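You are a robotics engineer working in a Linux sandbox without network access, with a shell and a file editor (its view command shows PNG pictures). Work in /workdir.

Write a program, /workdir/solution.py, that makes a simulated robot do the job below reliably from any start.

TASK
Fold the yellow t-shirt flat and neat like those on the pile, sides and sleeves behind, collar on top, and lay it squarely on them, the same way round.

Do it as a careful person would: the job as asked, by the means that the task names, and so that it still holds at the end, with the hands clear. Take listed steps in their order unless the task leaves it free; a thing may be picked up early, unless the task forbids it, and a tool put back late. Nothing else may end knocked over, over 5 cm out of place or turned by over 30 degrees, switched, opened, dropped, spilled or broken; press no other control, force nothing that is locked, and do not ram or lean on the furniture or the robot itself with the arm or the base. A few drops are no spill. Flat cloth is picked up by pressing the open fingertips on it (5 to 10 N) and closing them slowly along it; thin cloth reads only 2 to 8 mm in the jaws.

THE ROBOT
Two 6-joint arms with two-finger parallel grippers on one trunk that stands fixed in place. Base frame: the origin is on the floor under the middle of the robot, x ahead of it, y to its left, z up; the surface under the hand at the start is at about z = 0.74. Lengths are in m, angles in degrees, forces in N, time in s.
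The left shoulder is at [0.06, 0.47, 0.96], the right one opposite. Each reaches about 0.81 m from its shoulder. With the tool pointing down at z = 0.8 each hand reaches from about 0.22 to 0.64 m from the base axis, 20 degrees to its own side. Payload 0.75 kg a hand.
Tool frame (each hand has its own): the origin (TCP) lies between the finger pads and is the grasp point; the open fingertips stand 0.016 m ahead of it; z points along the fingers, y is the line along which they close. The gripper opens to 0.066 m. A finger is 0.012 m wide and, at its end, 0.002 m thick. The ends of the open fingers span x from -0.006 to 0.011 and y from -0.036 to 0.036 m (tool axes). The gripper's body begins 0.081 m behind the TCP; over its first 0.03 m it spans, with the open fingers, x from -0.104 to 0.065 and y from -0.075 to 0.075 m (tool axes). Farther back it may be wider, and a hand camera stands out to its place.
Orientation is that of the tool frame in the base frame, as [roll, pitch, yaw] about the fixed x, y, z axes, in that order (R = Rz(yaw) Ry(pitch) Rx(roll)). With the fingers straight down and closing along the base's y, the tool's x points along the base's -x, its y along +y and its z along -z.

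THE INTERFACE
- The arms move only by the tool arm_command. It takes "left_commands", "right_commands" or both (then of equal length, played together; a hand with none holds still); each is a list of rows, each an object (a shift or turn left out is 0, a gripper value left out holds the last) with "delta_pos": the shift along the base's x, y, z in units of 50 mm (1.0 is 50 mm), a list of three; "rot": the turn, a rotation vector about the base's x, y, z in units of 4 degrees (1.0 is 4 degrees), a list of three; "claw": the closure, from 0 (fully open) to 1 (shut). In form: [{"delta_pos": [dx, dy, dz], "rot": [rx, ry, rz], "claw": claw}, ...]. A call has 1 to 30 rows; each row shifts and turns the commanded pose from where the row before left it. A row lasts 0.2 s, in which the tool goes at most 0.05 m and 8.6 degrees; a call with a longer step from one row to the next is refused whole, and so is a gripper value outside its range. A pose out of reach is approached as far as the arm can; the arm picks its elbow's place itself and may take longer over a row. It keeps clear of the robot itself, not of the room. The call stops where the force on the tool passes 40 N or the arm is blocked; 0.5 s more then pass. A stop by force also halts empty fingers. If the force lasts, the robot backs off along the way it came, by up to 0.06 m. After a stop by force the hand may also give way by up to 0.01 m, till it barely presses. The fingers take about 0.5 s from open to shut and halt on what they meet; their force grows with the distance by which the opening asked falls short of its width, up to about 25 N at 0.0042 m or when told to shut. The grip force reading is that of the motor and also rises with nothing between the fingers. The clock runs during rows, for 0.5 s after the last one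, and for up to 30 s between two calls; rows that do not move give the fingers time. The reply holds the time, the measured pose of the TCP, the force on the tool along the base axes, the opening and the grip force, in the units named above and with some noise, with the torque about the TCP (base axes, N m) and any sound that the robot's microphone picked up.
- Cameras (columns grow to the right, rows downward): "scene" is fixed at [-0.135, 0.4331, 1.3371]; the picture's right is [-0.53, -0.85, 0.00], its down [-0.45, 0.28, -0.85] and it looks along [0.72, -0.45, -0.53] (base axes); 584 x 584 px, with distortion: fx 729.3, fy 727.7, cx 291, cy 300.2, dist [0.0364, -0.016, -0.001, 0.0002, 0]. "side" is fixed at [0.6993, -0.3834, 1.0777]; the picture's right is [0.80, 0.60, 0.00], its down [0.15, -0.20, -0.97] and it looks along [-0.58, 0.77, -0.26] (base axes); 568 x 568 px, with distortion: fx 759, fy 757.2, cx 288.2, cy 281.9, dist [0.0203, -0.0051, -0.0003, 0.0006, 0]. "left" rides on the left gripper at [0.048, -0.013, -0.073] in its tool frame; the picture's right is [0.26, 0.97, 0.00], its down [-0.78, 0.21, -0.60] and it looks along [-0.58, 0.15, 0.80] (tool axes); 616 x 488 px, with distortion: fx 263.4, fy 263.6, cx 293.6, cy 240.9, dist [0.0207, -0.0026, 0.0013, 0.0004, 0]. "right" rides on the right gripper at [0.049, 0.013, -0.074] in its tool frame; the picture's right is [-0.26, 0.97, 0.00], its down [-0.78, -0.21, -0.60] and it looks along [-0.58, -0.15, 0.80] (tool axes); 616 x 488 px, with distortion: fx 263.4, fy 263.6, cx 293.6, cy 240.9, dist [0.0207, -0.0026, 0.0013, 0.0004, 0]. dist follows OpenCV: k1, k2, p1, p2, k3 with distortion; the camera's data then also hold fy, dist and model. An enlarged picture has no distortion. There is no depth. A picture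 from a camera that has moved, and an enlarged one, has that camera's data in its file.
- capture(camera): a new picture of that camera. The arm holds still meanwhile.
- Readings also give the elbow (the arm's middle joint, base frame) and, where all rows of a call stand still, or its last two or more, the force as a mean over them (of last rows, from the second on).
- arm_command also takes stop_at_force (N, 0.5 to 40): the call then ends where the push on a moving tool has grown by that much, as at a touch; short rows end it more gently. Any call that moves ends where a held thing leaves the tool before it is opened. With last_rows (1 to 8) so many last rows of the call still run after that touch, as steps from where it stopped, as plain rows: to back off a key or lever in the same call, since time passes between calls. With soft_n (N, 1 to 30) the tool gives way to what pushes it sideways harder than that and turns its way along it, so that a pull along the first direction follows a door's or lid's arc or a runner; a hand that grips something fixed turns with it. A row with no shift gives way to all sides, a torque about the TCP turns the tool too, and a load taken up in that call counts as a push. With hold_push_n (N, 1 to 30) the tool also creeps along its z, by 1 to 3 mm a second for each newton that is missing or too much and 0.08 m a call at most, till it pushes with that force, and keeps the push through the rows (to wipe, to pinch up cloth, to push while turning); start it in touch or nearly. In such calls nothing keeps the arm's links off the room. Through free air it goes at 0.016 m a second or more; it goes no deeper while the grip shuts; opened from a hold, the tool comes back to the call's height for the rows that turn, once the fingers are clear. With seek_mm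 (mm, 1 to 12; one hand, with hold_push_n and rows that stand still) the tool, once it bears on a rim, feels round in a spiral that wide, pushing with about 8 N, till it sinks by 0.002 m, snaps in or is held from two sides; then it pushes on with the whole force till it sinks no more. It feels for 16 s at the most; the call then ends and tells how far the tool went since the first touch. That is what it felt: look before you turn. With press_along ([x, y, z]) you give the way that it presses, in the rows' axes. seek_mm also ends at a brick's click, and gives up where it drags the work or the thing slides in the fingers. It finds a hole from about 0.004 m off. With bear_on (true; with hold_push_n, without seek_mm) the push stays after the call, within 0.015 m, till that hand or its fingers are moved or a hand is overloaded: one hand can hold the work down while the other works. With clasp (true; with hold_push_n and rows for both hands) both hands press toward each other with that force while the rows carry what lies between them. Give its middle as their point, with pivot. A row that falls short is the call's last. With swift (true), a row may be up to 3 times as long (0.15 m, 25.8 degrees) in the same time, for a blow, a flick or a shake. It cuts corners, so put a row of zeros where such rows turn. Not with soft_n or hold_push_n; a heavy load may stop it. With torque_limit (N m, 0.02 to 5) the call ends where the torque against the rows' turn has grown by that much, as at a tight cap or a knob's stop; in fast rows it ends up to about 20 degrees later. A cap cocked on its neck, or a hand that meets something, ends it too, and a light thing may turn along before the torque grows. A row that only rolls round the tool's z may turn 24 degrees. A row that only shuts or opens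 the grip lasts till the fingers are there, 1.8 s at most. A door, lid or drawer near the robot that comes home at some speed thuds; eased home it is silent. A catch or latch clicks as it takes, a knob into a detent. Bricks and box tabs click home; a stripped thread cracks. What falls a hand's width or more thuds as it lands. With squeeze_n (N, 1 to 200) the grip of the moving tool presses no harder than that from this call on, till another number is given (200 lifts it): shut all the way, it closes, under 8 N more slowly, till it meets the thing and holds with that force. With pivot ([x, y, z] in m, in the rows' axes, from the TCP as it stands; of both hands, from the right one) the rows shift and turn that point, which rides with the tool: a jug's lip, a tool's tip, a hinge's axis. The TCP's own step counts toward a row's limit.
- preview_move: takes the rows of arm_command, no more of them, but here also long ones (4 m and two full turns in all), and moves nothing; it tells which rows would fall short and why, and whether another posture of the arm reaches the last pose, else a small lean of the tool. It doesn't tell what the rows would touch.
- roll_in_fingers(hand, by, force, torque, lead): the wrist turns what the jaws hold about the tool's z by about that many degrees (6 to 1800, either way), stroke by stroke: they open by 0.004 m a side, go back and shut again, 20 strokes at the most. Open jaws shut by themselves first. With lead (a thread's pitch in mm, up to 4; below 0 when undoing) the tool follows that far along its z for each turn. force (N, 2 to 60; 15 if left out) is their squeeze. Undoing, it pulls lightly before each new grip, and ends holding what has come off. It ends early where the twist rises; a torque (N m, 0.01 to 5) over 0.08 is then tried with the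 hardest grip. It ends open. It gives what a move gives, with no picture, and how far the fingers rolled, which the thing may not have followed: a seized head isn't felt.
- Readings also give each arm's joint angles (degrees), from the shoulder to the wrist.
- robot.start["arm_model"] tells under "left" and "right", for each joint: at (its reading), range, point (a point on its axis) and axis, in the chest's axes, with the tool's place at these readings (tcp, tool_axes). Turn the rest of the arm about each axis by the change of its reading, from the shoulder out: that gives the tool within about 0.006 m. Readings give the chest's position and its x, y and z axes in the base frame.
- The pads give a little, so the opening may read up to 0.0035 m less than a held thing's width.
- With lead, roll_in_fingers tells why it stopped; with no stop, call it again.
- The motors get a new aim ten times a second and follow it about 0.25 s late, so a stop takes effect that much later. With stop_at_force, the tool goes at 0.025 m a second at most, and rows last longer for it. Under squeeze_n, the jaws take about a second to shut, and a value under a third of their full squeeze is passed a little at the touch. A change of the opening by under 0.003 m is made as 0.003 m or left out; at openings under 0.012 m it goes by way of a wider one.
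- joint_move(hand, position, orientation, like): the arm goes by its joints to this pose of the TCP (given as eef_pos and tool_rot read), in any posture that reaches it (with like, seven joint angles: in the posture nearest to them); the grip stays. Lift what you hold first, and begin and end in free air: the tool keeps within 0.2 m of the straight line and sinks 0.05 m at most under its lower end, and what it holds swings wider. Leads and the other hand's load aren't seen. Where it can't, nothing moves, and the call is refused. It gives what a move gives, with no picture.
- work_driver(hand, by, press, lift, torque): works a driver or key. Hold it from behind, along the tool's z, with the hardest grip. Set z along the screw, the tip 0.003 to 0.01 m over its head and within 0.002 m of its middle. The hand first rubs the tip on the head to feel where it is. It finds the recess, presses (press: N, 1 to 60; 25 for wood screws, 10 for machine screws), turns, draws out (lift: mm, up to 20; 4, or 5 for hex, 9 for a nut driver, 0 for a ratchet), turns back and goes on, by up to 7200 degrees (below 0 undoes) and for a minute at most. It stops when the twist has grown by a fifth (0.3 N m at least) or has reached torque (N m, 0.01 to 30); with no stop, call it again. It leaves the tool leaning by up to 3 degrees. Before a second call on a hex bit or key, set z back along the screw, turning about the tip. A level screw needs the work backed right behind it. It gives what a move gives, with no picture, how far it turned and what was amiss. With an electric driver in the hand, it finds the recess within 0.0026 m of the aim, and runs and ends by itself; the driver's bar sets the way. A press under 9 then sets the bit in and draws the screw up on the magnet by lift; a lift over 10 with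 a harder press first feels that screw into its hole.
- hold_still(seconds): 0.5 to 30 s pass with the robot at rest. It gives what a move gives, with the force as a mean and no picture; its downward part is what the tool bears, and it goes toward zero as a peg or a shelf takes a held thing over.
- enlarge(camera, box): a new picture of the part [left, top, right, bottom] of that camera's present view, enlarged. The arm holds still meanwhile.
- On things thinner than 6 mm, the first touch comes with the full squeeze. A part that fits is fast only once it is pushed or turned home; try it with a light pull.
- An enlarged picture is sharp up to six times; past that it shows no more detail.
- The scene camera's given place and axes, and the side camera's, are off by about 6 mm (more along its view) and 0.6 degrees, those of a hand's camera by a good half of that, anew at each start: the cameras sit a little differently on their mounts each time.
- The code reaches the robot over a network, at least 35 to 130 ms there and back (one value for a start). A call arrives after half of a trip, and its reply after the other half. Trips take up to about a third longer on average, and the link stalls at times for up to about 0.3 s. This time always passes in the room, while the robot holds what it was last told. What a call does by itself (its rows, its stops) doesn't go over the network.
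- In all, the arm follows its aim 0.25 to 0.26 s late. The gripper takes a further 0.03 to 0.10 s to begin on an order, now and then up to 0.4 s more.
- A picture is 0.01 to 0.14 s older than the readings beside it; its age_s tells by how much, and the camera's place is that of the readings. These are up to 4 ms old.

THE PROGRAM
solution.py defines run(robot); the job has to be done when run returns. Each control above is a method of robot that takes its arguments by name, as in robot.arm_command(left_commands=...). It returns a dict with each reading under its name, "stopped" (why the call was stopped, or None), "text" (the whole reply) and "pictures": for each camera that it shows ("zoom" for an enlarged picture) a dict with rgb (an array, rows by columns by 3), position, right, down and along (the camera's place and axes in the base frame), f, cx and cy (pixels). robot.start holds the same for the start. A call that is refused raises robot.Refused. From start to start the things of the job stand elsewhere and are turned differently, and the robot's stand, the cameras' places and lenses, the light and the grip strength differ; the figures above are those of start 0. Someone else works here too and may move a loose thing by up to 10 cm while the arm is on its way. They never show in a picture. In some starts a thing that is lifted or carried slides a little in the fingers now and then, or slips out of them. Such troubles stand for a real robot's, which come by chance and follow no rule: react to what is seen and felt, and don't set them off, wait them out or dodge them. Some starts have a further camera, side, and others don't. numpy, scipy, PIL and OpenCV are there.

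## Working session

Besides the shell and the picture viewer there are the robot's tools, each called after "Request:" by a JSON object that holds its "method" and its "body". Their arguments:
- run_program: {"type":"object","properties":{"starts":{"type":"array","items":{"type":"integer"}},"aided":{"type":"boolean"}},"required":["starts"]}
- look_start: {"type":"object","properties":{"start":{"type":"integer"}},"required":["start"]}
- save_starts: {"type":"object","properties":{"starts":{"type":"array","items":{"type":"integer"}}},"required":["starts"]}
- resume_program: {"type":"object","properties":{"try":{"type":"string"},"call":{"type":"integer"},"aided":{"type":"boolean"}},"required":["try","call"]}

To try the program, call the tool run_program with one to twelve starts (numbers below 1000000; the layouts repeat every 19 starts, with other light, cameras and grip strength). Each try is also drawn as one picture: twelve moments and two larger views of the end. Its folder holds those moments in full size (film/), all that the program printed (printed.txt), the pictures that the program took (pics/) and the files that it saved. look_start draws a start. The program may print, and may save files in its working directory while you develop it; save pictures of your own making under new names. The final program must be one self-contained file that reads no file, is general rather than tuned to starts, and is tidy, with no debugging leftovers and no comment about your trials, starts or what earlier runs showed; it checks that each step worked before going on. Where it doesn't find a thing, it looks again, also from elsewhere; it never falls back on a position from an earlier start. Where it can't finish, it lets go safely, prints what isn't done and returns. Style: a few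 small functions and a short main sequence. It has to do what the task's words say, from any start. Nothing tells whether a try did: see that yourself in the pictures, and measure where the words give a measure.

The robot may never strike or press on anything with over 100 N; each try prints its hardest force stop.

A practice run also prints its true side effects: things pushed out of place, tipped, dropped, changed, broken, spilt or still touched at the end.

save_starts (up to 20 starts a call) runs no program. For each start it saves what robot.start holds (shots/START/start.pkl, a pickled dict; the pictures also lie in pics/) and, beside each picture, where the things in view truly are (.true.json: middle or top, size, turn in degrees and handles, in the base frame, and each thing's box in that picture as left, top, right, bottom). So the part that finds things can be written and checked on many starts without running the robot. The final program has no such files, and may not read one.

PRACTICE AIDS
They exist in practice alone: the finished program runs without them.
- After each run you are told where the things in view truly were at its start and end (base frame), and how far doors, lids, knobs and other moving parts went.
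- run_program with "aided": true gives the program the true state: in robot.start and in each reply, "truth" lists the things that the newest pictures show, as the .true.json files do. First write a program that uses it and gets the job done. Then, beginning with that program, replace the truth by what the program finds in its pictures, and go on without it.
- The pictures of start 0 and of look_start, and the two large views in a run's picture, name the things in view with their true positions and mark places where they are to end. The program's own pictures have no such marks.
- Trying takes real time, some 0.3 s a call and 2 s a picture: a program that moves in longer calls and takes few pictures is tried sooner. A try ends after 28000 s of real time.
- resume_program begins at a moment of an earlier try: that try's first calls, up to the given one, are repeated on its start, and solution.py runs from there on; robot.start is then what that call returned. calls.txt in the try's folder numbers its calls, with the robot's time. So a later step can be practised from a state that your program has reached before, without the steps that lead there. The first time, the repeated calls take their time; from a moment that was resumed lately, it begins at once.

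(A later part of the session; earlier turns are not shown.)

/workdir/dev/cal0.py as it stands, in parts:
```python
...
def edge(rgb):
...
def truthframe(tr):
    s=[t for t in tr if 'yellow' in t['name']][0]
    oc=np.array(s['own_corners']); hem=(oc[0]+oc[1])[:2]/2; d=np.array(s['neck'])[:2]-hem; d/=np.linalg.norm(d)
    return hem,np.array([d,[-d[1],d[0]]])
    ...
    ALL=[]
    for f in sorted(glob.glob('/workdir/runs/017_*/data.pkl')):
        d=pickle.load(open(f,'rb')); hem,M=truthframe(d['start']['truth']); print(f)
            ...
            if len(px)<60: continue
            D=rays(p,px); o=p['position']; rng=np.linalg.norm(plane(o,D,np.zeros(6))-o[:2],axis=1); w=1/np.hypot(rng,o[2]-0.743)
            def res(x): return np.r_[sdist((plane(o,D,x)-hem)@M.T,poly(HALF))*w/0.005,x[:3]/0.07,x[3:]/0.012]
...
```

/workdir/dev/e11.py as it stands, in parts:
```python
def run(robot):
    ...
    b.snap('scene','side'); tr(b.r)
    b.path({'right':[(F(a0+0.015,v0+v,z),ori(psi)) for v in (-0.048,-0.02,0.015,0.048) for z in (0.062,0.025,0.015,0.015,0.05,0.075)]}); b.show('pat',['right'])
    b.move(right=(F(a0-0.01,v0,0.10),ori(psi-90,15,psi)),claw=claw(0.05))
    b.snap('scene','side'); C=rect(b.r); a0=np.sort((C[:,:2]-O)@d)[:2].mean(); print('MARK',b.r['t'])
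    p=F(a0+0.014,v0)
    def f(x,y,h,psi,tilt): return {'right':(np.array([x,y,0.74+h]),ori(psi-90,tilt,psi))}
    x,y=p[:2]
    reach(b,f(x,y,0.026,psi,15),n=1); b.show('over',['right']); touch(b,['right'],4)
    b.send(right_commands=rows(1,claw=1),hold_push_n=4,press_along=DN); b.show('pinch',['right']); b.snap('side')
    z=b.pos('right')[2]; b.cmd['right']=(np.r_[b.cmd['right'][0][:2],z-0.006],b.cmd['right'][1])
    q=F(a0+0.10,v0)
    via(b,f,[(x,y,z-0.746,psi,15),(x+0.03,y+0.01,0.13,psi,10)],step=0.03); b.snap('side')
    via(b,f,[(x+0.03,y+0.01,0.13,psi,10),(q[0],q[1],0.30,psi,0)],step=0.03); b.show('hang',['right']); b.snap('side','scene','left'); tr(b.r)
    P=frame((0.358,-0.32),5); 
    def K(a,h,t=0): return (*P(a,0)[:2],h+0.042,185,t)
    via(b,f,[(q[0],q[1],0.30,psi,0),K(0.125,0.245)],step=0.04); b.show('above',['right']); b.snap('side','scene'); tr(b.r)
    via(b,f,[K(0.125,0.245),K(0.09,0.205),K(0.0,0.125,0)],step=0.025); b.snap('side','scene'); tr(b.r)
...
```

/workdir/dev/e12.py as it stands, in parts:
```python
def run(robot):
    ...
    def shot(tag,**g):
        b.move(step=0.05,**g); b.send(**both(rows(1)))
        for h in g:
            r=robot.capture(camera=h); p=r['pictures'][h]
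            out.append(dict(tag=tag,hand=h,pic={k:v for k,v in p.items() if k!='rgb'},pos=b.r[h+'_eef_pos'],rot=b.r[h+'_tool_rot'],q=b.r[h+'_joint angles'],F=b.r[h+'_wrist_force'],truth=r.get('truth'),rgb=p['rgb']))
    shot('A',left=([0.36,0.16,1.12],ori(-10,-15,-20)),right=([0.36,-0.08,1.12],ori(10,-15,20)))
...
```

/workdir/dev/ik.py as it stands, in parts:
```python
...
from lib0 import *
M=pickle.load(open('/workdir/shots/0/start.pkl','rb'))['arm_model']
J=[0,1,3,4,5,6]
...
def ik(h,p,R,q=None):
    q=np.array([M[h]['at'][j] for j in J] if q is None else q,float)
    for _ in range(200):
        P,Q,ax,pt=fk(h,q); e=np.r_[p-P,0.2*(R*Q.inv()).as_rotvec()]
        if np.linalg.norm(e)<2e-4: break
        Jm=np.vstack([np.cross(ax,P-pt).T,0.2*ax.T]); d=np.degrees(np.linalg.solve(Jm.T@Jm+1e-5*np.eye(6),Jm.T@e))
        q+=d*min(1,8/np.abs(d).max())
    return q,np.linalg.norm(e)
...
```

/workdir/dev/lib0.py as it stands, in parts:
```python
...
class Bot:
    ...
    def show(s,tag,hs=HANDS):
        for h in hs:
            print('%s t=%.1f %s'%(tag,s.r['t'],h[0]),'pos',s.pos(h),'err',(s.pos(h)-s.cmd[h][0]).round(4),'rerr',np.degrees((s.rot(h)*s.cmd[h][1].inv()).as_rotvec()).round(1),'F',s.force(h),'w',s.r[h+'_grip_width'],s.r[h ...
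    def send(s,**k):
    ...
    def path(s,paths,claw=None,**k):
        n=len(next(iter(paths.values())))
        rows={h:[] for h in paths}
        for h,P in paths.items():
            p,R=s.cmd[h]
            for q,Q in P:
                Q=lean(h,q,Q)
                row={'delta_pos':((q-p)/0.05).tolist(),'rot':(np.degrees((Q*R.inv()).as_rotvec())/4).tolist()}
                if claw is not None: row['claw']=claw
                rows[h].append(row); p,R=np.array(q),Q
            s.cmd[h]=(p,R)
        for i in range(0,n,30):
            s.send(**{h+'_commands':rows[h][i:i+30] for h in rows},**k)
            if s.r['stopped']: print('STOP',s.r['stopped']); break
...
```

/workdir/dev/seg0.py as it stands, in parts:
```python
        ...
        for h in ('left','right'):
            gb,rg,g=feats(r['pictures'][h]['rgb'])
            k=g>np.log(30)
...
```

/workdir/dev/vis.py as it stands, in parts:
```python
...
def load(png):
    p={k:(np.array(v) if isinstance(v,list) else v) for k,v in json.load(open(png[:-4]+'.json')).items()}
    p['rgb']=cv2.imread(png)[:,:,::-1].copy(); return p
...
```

View /workdir/pics/m.png

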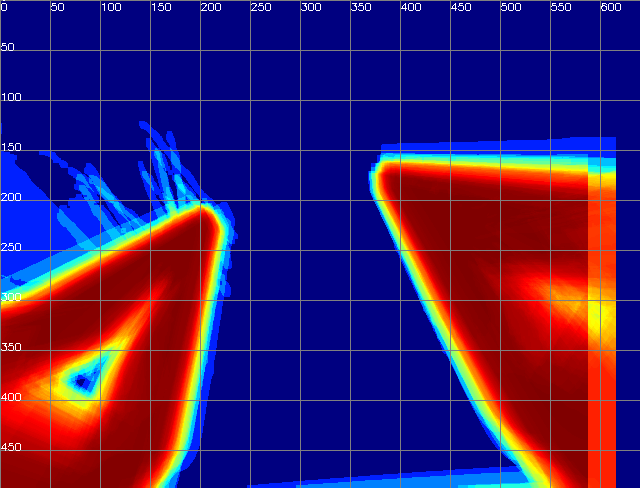

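```bash
mkdir -p /workdir/src; cd /workdir/src; cat > a_base.py <<'E'
"""Fold the yellow t-shirt like those on the pile and lay it on them.

The shirt is lifted by one fold line and laid face down, the other side is folded in, the hem is
folded up, and the parcel is turned over onto the pile. The hand cameras measure before each step.
Lengths are in m and angles in degrees. On the shirt, u runs from the hem to the collar, v to the left.
"""
import cv2
import numpy as np
from scipy.optimize import least_squares
from scipy.spatial.transform import Rotation as Rot

HANDS = ("left", "right")
SIDE = {"left": 1, "right": -1}
SHOULDER = {"left": np.array([0.06, 0.47, 0.96]), "right": np.array([0.06, -0.47, 0.96])}
TABLE = 0.74
TIP = 0.016                 # fingertips ahead of the TCP
OPEN = 0.066
WRIST, WRIST_REACH = 0.2, 0.58
DOWN = [0, 0, -1]

HALF_OUTLINE = np.array([(0, 0.166), (0.261, 0.166), (0.246, 0.203), (0.341, 0.262), (0.398, 0.168),
                         (0.439, 0.064), (0.450, 0.056), (0.439, 0.033), (0.435, 0)])
OUTLINE = np.vstack([HALF_OUTLINE, HALF_OUTLINE[-2::-1] * [1, -1]])
HALF_WIDTH, LENGTH = 0.166, 0.45
PILE_LENGTH, PILE_WIDTH, PILE_HEIGHT = 0.229, 0.189, 0.042

CELL, MAP_CORNER, MAP_SHAPE = 0.002, np.array([0.1, -0.8]), (400, 750)
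FINGERS = [[(-1.3, 0.18), (-0.36, -0.22), (-0.2, -0.12), (-0.37, 1), (-1.3, 1)],
           [(0.25, -0.4), (1.3, -0.43), (1.3, 1), (0.78, 1), (0.25, -0.19)]]   # in the right camera's view


class Failed(Exception):
    """The job can't be finished."""


class Interrupted(Exception):
    """A move ended early, or the shirt no longer lies where it was measured."""


def unit(heading):
    return np.array([np.cos(np.radians(heading)), np.sin(np.radians(heading))])


def heading_of(vector):
    return np.degrees(np.arctan2(vector[1], vector[0]))


class Frame:
    """A place and a heading on the table."""

    def __init__(self, origin, heading):
        self.origin, self.heading = np.array(origin[:2], float), heading
        self.axes = np.array([unit(heading), unit(heading + 90)])

    def at(self, u, v, height=0.0):
        return np.r_[self.origin + np.array([u, v]) @ self.axes, TABLE + height]

    def local(self, points):
        return (np.asarray(points)[..., :2] - self.origin) @ self.axes.T

    def shifted(self, u, v):
        return Frame(self.at(u, v), self.heading)


# ---------------------------------------------------------------- moving

def pose(point, yaw, lean=(0, 0)):
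    """Fingers down at a point, turned by yaw, their tips leaning by so many degrees toward x and y."""
    return np.r_[point, yaw, lean].astype(float)


def rotation(p):
    return Rot.from_rotvec([p[5], -p[4], 0], degrees=True) * Rot.from_euler("yz", [180, p[3]], degrees=True)


def in_reach(hand, p, way=None):
    """The pose, leaning away from the shoulder (along a way, if given) as far as the arm needs."""
    out = p[:2] - SHOULDER[hand][:2]
    way = out / np.linalg.norm(out) if way is None else way * np.sign(way @ out)
    p = p.copy()
    for _ in range(50):
        if np.linalg.norm(p[:3] - WRIST * rotation(p).apply([0, 0, 1]) - SHOULDER[hand]) <= WRIST_REACH:
            break
        p[4:] += way
    return p


class Arms:
    """Moves the hands through true poses, allowing for what their readings are off by."""

    def __init__(self, robot):
        self.robot, self.now = robot, robot.start
        self.model = robot.start["arm_model"]
        self.error = {h: np.zeros(10) for h in HANDS}   # four joint angles, TCP shift, camera shift
        self.aim, self.pose = {}, {}
        for h in HANDS:
            self.settle(h)

    def axes(self, hand):
        """Present axes of the joints that turn the arm, bend it, roll the forearm and roll the tool."""
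        turn, axes, model = Rot.identity(), [], self.model[hand]
        for axis, at, angle in zip(model["axis"], model["at"], self.now[hand + "_joint angles"]):
            axes.append(turn.apply(axis))
            turn = Rot.from_rotvec(axes[-1] * (angle - at), degrees=True) * turn
        return np.array(axes)[[0, 1, 4, 6]]

    def place(self, hand):
        return self.now[hand + "_eef_pos"] + self.error[hand][4:7]

    def width(self, hand):
        return self.now[hand + "_grip_width"]

    def settle(self, hand):
        """Go on from where the hand is read to be."""
        turn = Rot.from_euler("xyz", self.now[hand + "_tool_rot"], degrees=True)
        self.aim[hand] = np.array(self.now[hand + "_eef_pos"]), turn
        z = turn.apply([0, 0, 1])
        p = pose(self.place(hand), 0, unit(heading_of(z)) * np.degrees(np.arccos(min(-z[2], 1))))
        yaw = (rotation(p).inv() * turn).as_rotvec(degrees=True)[2]
        last = self.pose[hand][3] if hand in self.pose else 0
        p[3] = last + (180 - yaw - last) % 360 - 180
        self.pose[hand] = p

    def send(self, rows, **options):
        self.now = self.robot.arm_command(**{h + "_commands": r for h, r in rows.items()}, **options)
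        if self.now["stopped"] or "out of reach" in self.now["text"]:
            for h in rows:
                self.settle(h)
            raise Interrupted(self.now["stopped"] or "a pose was out of reach")

    def row(self, hand, p, opening):
        place = p[:3] - self.error[hand][4:7]
        turn = Rot.from_rotvec(-self.error[hand][:4] @ self.axes(hand)) * rotation(p)
        (last_place, last_turn), self.aim[hand], self.pose[hand] = self.aim[hand], (place, turn), p
        shift, spin = place - last_place, (turn * last_turn.inv()).as_rotvec(degrees=True)
        return {"delta_pos": (shift / 0.05).tolist(), "rot": (spin / 4).tolist(),
                **({} if opening is None else {"claw": 1 - opening / OPEN})}

    def move(self, *keys, step=0.045, opening=None, **options):
        """Go through keys, each a pose for every hand that moves."""
        rows = {h: [] for h in keys[0]}
        for key in keys:
            ends = {h: (self.pose[h], in_reach(h, p)) for h, p in key.items()}
            count = max(int(max(np.linalg.norm((b - a)[:3]) / step, np.linalg.norm((b - a)[3:]) / 7)) + 1
                        for a, b in ends.values())
            for h, (a, b) in ends.items():
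                rows[h] += [self.row(h, a + (b - a) * (i + 1) / count, opening) for i in range(count)]
        rows = split_long(rows)
        for i in range(0, len(rows[h]), 30):
            self.send({h: r[i:i + 30] for h, r in rows.items()}, **options)

    def trim(self, key, axes=(1, 1, 0), within=0.002):
        """Make up for what the soft joints leave between the hands and their poses."""
        for _ in range(2):
            miss = {h: (p[:3] - self.place(h)) * axes for h, p in key.items()}
            if max(np.linalg.norm(m) for m in miss.values()) < within:
                break
            self.move({h: self.pose[h] + np.r_[m, 0, 0, 0] for h, m in miss.items()})

    def press(self, hands, force, row=None, count=1):
        self.send({h: [row or {}] * count for h in hands}, hold_push_n=force, press_along=DOWN)
        for h in hands:
            self.aim[h][0][2] = self.now[h + "_eef_pos"][2]
            self.pose[h][2] = self.place(h)[2]

    def touch(self, hands, force):
        """Creep down till the fingers bear on what is under them."""
        for count in (4, 2, 2, 2, 2):
            before = {h: self.place(h)[2] for h in hands}
            self.press(hands, force, count=count)
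            if all(before[h] - self.place(h)[2] < 0.0015 and self.now[h + "_wrist_force"][2] > force for h in hands):
                break

    def raised(self, hands, by):
        return {h: self.pose[h] + [0, 0, by, 0, 0, 0] for h in hands}


def split_long(rows):
    """The same rows, each halved where one hand's is longer than a row may be."""
    out = {h: [] for h in rows}
    for both in zip(*rows.values()):
        parts = 1 + int(max(max(np.linalg.norm(r["delta_pos"]), np.linalg.norm(r["rot"]) / 2.1) for r in both))
        for h, r in zip(rows, both):
            out[h] += [{**r, **{k: [x / parts for x in r[k]] for k in ("delta_pos", "rot")}}] * parts
    return out


# ---------------------------------------------------------------- seeing

class View:
    """A hand camera's picture, sorted by colour, with the readings that go with it."""

    def __init__(self, arms, hand):
        self.hand, self.axes, self.tcp = hand, arms.axes(hand), np.array(arms.now[hand + "_eef_pos"])
        picture = arms.robot.capture(camera=hand)["pictures"][hand]
        self.position = np.array(picture["position"])
        self.frame = np.array([picture[k] for k in ("right", "down", "along")])
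        self.lens = np.array([[picture["f"], 0, picture["cx"]], [0, picture.get("fy", picture["f"]), picture["cy"]], [0, 0, 1]])
        self.dist = np.array(picture.get("dist", np.zeros(5)), float)
        r, g, b = cv2.split(np.log(cv2.GaussianBlur(picture["rgb"].astype(np.float32), (0, 0), 0.8) + 6))
        fingers = np.zeros(r.shape, np.uint8)
        for finger in FINGERS:
            corners = np.array(finger) * [-SIDE[hand], 1] * picture["f"] + self.lens[:2, 2]
            cv2.fillPoly(fingers, [corners.astype(np.int32)], 1)
        yellow = (g - b > 0.45) & (g - b - 1.4 * (r - g) > 0.25)
        red = (r - g > 0.5) & (r - 2 * g + b > 0.35)
        teal = g - r > 0.35
        wood = (g - b > 0.14) & (r - g > 0.12) & (r > np.log(45)) & ~yellow & ~red
        self.colour = {"yellow": yellow, "red": red}
        self.other = {"yellow": (wood | teal) & (fingers == 0), "red": (wood | teal) & (fingers == 0)}

    def camera(self, error):
        """The camera's true place and axes."""
        turn = Rot.from_rotvec(error[:4] @ self.axes)
        place = self.tcp + error[4:7] + turn.apply(self.position - self.tcp + error[7:] @ self.frame)
        return place, turn.apply(self.frame)

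    def edge_rays(self):
        """Rays, in the camera's axes, to where yellow cloth borders on the table."""
        mask = cv2.morphologyEx(self.colour["yellow"].astype(np.uint8), cv2.MORPH_OPEN, np.ones((3, 3), np.uint8))
        found = cv2.findContours(mask, cv2.RETR_EXTERNAL, cv2.CHAIN_APPROX_NONE)[0]
        pixels = [np.zeros((0, 2))]
        for line in (c[:, 0].astype(float) for c in found if cv2.contourArea(c) > 200):
            out = (np.roll(line, -3, 0) - np.roll(line, 3, 0))[:, ::-1] * [-1, 1]
            out /= np.linalg.norm(out, axis=1, keepdims=True) + 1e-9
            col, row = np.round(line + 5 * out).astype(int).T + 6
            pixels.append((line + 0.5 * out)[np.pad(self.other["yellow"], 6)[row, col]])
        pixels = np.vstack(pixels)[::6]
        if not len(pixels):
            return np.zeros((0, 3))
        return np.c_[cv2.undistortPoints(pixels[:, None], self.lens, self.dist)[:, 0], np.ones(len(pixels))]

    def votes(self, error, colour, height):
        """A map of the plane at this height: above 0 where it shows the colour, below where it doesn't."""
        place, frame = self.camera(error)
        x, y = (np.indices(MAP_SHAPE, np.float32).T * CELL + (MAP_CORNER - place[:2]).astype(np.float32)).T
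        drop = TABLE + height - place[2]
        right, down, along = (a[0] * x + a[1] * y + a[2] * drop for a in frame)
        a, b = right / np.maximum(along, 1e-3), down / np.maximum(along, 1e-3)
        r2 = np.minimum(a * a + b * b, 4)
        bulge = 1 + self.dist[0] * r2 + self.dist[1] * r2 * r2
        col, row = (np.clip(c * bulge * self.lens[i, i] + self.lens[i, 2], -9, 9999).astype(np.float32)
                    for i, c in enumerate((a, b)))
        seen = self.colour[colour].astype(np.float32) - self.other[colour]
        return cv2.remap(seen, col, row, cv2.INTER_LINEAR) * (drop ** 2 / (drop ** 2 + x * x + y * y)) ** 4


class Patch:
    """The largest patch of a colour in some views, as seen from above."""

    def __init__(self, arms, views, colour, height):
        self.colour, self.height = colour, height
        votes = sum(v.votes(arms.error[v.hand], colour, height) for v in views)
        mask = cv2.morphologyEx((votes > 0).astype(np.uint8), cv2.MORPH_OPEN, np.ones((3, 3), np.uint8))
        found = cv2.findContours(mask, cv2.RETR_EXTERNAL, cv2.CHAIN_APPROX_NONE)[0]
        line = max(found, key=cv2.contourArea, default=np.zeros((1, 1, 2), np.int32))
        self.mask = cv2.drawContours(np.zeros_like(mask), [line], -1, 1, cv2.FILLED)
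        self.area = self.mask.sum() * CELL ** 2
        self.centre = np.argwhere(self.mask).mean(0) * CELL + MAP_CORNER
        sure = cv2.dilate((votes < 0).astype(np.uint8), np.ones((7, 7), np.uint8))[line[:, 0, 1], line[:, 0, 0]] > 0
        self.edge = line[sure, 0, ::-1] * CELL + MAP_CORNER
        self.whole = self.area > 0.015 and sure.mean() > 0.85

    def moved(self, arms, views):
        """Whether newer views show the patch's edge elsewhere."""
        votes = sum(v.votes(arms.error[v.hand], self.colour, self.height) for v in views)
        margin = np.ones((13, 13), np.uint8)
        wrong = (votes > 0.1) & (cv2.dilate(self.mask, margin) == 0) | (votes < -0.1) & (cv2.erode(self.mask, margin) == 1)
        return wrong.sum() * CELL ** 2 > 0.0006


def outside(points, polygon=OUTLINE):
    """How far each point lies outside the polygon."""
    sides = np.roll(polygon, -1, 0) - polygon
    off = points[:, None] - polygon
    off = off - np.clip((off * sides).sum(2) / (sides ** 2).sum(1), 0, 1)[..., None] * sides
    nearest = np.linalg.norm(off, axis=2).argmin(1)
    off, side = off[np.arange(len(points)), nearest], sides[nearest]
    return np.linalg.norm(off, axis=1) * np.sign(side[:, 0] * off[:, 1] - side[:, 1] * off[:, 0])


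def fit_shirt(patch, heading, folds=()):
    """The shirt's frame (at the hem's middle), its folds (right, left, near end) and the misfit."""
    points = patch.edge[::3]

    def misfit(x):
        u, v = (uv := Frame(x, x[2]).local(points)).T
        return np.max([outside(uv)] + [past - at for past, at in zip((-v, v, -u), x[3:])], axis=0)

    u, v = Frame((0, 0), heading).local(points).T
    middle = v.min() + folds[0] if len(folds) else (v.min() + v.max()) / 2
    start = np.r_[Frame((0, 0), heading).at(u.max() - LENGTH, middle)[:2], heading, folds]
    scale = [0.01, 0.01, 2] + [0.01] * len(folds)
    x = least_squares(lambda x: np.r_[misfit(x), 0.05 * (x - start)[3:]], start, x_scale=scale, loss="soft_l1", f_scale=0.003).x
    return Frame(x, x[2]), x[3:], np.percentile(np.abs(misfit(x)), 90)


def calibrate(arms, sightings):
    """Find what each hand's readings are off by, from (frame, views) of the shirt lying open."""
    spread = np.tile(np.r_[np.radians([1.5, 1.5, 2.5, 2.5]), [0.003] * 3, 0.003, 0.003, 0.007], 2)
    seen = [(i, v, v.edge_rays()) for i, (_, views) in enumerate(sightings) for v in views]

    def misfit(x):
        error, out = dict(zip(HANDS, (x[:20] * spread).reshape(2, 10))), []
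        for i, view, rays in seen:
            (place, frame), shirt = view.camera(error[view.hand]), sightings[i][0]
            du, dv, turn = x[20 + 3 * i:23 + 3 * i]
            rays = rays @ frame
            ahead = rays * ((TABLE + 0.003 - place[2]) / np.minimum(rays[:, 2:], -0.05))
            uv = Frame(shirt.at(du / 100, dv / 100), shirt.heading + turn).local(place + ahead)
            out.append(outside(uv) / np.linalg.norm(ahead, axis=1) / 0.012)
        return np.concatenate(out)

    def cost(x, soft):
        off = misfit(x)
        return np.r_[off / (1 + (off / soft) ** 2) ** 0.25, x[:20], x[20:] / 20]

    x = np.zeros(20 + 3 * len(sightings))
    for soft in (3, 0.4):
        x = least_squares(cost, x, args=(soft,), max_nfev=8).x
    arms.error = dict(zip(HANDS, (x[:20] * spread).reshape(2, 10)))
    return np.percentile(np.abs(misfit(x)), 80) * 0.012
E
cat > ../dev/t1.py <<'E'
import sys,pickle,glob,time; sys.path.insert(0,'/workdir/src')
from a_base import *
from cal0 import truthframe
np.set_printoptions(precision=1,suppress=True,linewidth=200)
_,g,_,G=pickle.load(open('/workdir/dev/cal3.pkl','rb'))
class Fake:
    def __init__(s,d): s.start=d['start']
    def capture(s,camera): return {'pictures':{camera:s.pic}}
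for f in sorted(glob.glob('/workdir/runs/017_*/data.pkl')):
    d=pickle.load(open(f,'rb')); hem,M=truthframe(d['start']['truth']); T=Frame(hem,heading_of(M[0])); rb=Fake(d); arms=Arms(rb); V={}
    for s in d['shots']:
        h=s['hand']; arms.now={h+'_eef_pos':s['pos'],h+'_joint angles':s['q']}; rb.pic=dict(s['pic'],rgb=s['rgb']); V[s['tag'],h]=View(arms,h)
    t0=time.time()
    views=[v for k,v in V.items() if k[0] in sys.argv[1]]
    P=Patch(arms,[v for k,v in V.items() if k[0] in 'AB'],'yellow',0.003)
    F,_,m=min((fit_shirt(P,h) for h in (-30,0,30)),key=lambda r:r[2]); t1=time.time()
    r=calibrate(arms,[(F,views)]); t2=time.time()
    P=Patch(arms,[v for k,v in V.items() if k[0] in 'AB'],'yellow',0.003); F2,_,m2=fit_shirt(P,F.heading)
    print(f.split('/')[3],'raw',T.local(F.at(0.22,0))*1000-[220,0],'%.1f m %.4f'%(F.heading-T.heading,m),'cal %.4f m %.4f'%(r,m2),P.whole,'%.4f'%P.area,'t %.1f %.1f'%(t1-t0,t2-t1),'moved',[int(P.moved(arms,[V[k,h] for h in HANDS])) for k in 'DEFG'])
    for h,uv in (('left',(0.405,0.095)),('right',(0.025,0.095))):
        gg=g[G.index((f.split('/')[3],h))]; v=V['A',h]
        print('    ',h,'landing',(F2.at(*uv)-arms.error[h][4:7]+gg[4:7]-T.at(*uv))*1000,'rot err',np.degrees((arms.error[h][:4]-gg[:4])@v.axes))
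E
cd ../dev; python t1.py ABC; python t1.py AB | grep landing
```

```text
017_start0 raw [6.2 4.2] -1.7 m 0.0090 cal 0.0030 m 0.0023 True 0.1591 t 0.1 0.4 moved [0, 0, 0, 0]
     left landing [-2.2  1.3  0.2] rot err [ 0.2  0.3 -0.3]
     right landing [-2.2  1.9  1.5] rot err [ 0.   0.2 -0.3]
017_start11 raw [-3.  20.6] -1.5 m 0.0087 cal 0.0026 m 0.0023 True 0.1593 t 0.1 0.3 moved [1, 0, 0, 0]
     left landing [-3.3  4.5  1.5] rot err [0.  0.2 0. ]
     right landing [-2.   5.8  1.6] rot err [ 0.2 -0.6 -0. ]
017_start14 raw [-4.7 -7.4] -2.4 m 0.0150 cal 0.0034 m 0.0027 True 0.1565 t 0.1 0.4 moved [1, 1, 0, 0]
     left landing [-3.7  0.1 -0.6] rot err [ 0.2  0.5 -0.1]
     right landing [-5.4  2.  -2.3] rot err [ 0.3  0.6 -0. ]
017_start18 raw [-16.  -16.1] 1.1 m 0.0117 cal 0.0027 m 0.0027 True 0.1590 t 0.1 0.4 moved [0, 0, 0, 0]
     left landing [-1.4 -3.1 -1.6] rot err [-0.5  0.1  0.4]
     right landing [-3.4 -2.7 -0.8] rot err [ 0.1 -0.1  0.3]
017_start4 raw [-17.5 -13.4] -0.4 m 0.0069 cal 0.0028 m 0.0024 True 0.1538 t 0.1 0.4 moved [1, 1, 1, 0]
     left landing [-1.2 -4.1 -0.3] rot err [ 0.  -0.1 -0.4]
     right landing [-5.9 -2.1  1.6] rot err [-0.9  0.1 -0.1]
017_start8 raw [ 15.  -18.5] -0.5 m 0.0103 cal 0.0030 m 0.0027 True 0.1591 t 0.1 0.4 moved [0, 0, 0, 0]
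     left landing [ 3.3  1.3 -0.7] rot err [ 0.6 -0.2  0.1]
     right landing [-2.4  0.5 -0.1] rot err [0.4 0.1 0.2]
     left landing [-1.8  3.8  1.2] rot err [ 0.5 -0.2  0.2]
     right landing [-2.   2.6  0.5] rot err [0.1 0.4 0.3]
     left landing [-2.8  2.5  1.3] rot err [ 0.1  0.2 -0.2]
     right landing [-1.6  4.8  1.8] rot err [ 0.2 -0.5 -0.2]
     left landing [-5.7 -1.5  0.3] rot err [ 0.4  0.2 -0. ]
     right landing [-8.1  0.5 -2.6] rot err [ 0.2  0.9 -0. ]
     left landing [-3.3 -3.9 -0.4] rot err [-0.5 -0.1  0.5]
     right landing [-4.4 -3.4 -1.5] rot err [0.2 0.1 0.7]
     left landing [-3.9 -3.2  0.6] rot err [-0.3  0.1 -0.1]
     right landing [-7.2 -1.7 -0.2] rot err [-0.7  0.9  0.5]
     left landing [-3.   2.8  1.2] rot err [ 0.4 -0.2  0.6]
     right landing [-9.3 -2.1  0. ] rot err [0.3 0.4 0.6]
```

```bash
cd /workdir/dev; cat > cov.py <<'E'
import sys,pickle; sys.path.insert(0,'/workdir/src')
from a_base import *
import ik
S=pickle.load(open('/workdir/shots/0/start.pkl','rb'))
class Fake:
    start=S
    def capture(s,camera): return {'pictures':{camera:s.pic}}
rb=Fake(); arms=Arms(rb)
def view(h,p):
    p2=in_reach(h,p); R=rotation(p2); q,e=ik.ik(h,p2[:3],R,[30,10,80,0,90,30]); print(h,p2.round(2),q.round(0),round(e,3))
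    R0=Rot.from_euler('xyz',S[h+'_tool_rot'],degrees=True); P=dict(S['pictures'][h]); T=R*R0.inv()
    P['position']=p2[:3]+T.apply(P['position']-S[h+'_eef_pos'])
    for k in ('right','down','along'): P[k]=T.apply(P[k])
    P['rgb']=np.zeros_like(P['rgb'])+np.array([125,80,50],np.uint8); rb.pic=P
    arms.now=dict(S); arms.now[h+'_eef_pos']=p2[:3]
    return -View(arms,h).votes(np.zeros(10),'yellow',0)
def show(sets):
    out=[]
    for vs in sets:
        v=np.max([view(h,p) for h,p in vs],0); a=np.degrees(np.arccos(np.clip(v,0,1)**0.125))
        im=cv2.applyColorMap(np.clip(a*4,0,255).astype(np.uint8),cv2.COLORMAP_JET)[::-1,::-1].copy()
        for x in np.arange(0.2,0.9,0.1): r=int((0.9-x)/CELL); cv2.line(im,(0,r),(750,r),(0,0,0)); cv2.putText(im,'%.1f'%x,(0,r),0,0.4,(255,255,255))
        for y in np.arange(-0.7,0.7,0.1): c=int((0.7-y)/CELL); cv2.line(im,(c,0),(c,400),(0,0,0)); cv2.putText(im,'%.1f'%y,(c,10),0,0.4,(255,255,255))
        out.append(im)
    cv2.imwrite('/workdir/pics/m.png',np.hstack(out))
show([[('left',pose((0.33,0.20,1.11),-20,(-12,3))),('right',pose((0.33,-0.10,1.11),20,(-12,-3))),('left',pose((0.47,0.22,1.12),-20,(5,-3))),('right',pose((0.47,-0.11,1.12),20,(5,6)))],
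 [('right',pose((0.30,-0.40,1.12),15,(-10,0))),('right',pose((0.46,-0.40,1.13),15,(-2,0)))]])
E
python cov.py
```

```text
left [  0.33   0.2    1.11 -20.   -12.     3.  ] [ 42.  13.  64.   6. 114.  24.] 0.0
right [ 0.33 -0.1   1.11 20.   -6.69  4.27] [ 50.  24.  47.   8. 110.  33.] 0.0
left [  0.47   0.22   1.12 -20.     6.71  -4.04] [ 31.  23.  47.  -0. 103.  11.] 0.0
right [ 0.47 -0.11  1.12 20.   17.02 16.56] [41. 25. 46.  1. 85. 21.] 0.0
right [  0.3   -0.4    1.12  15.   -10.     0.  ] [ 14. -13.  94.   3. 110.  -0.] 0.0
right [ 0.46 -0.4   1.13 15.   -2.    0.  ] [ 10.  13.  59.   0. 110.  -5.] 0.0
```

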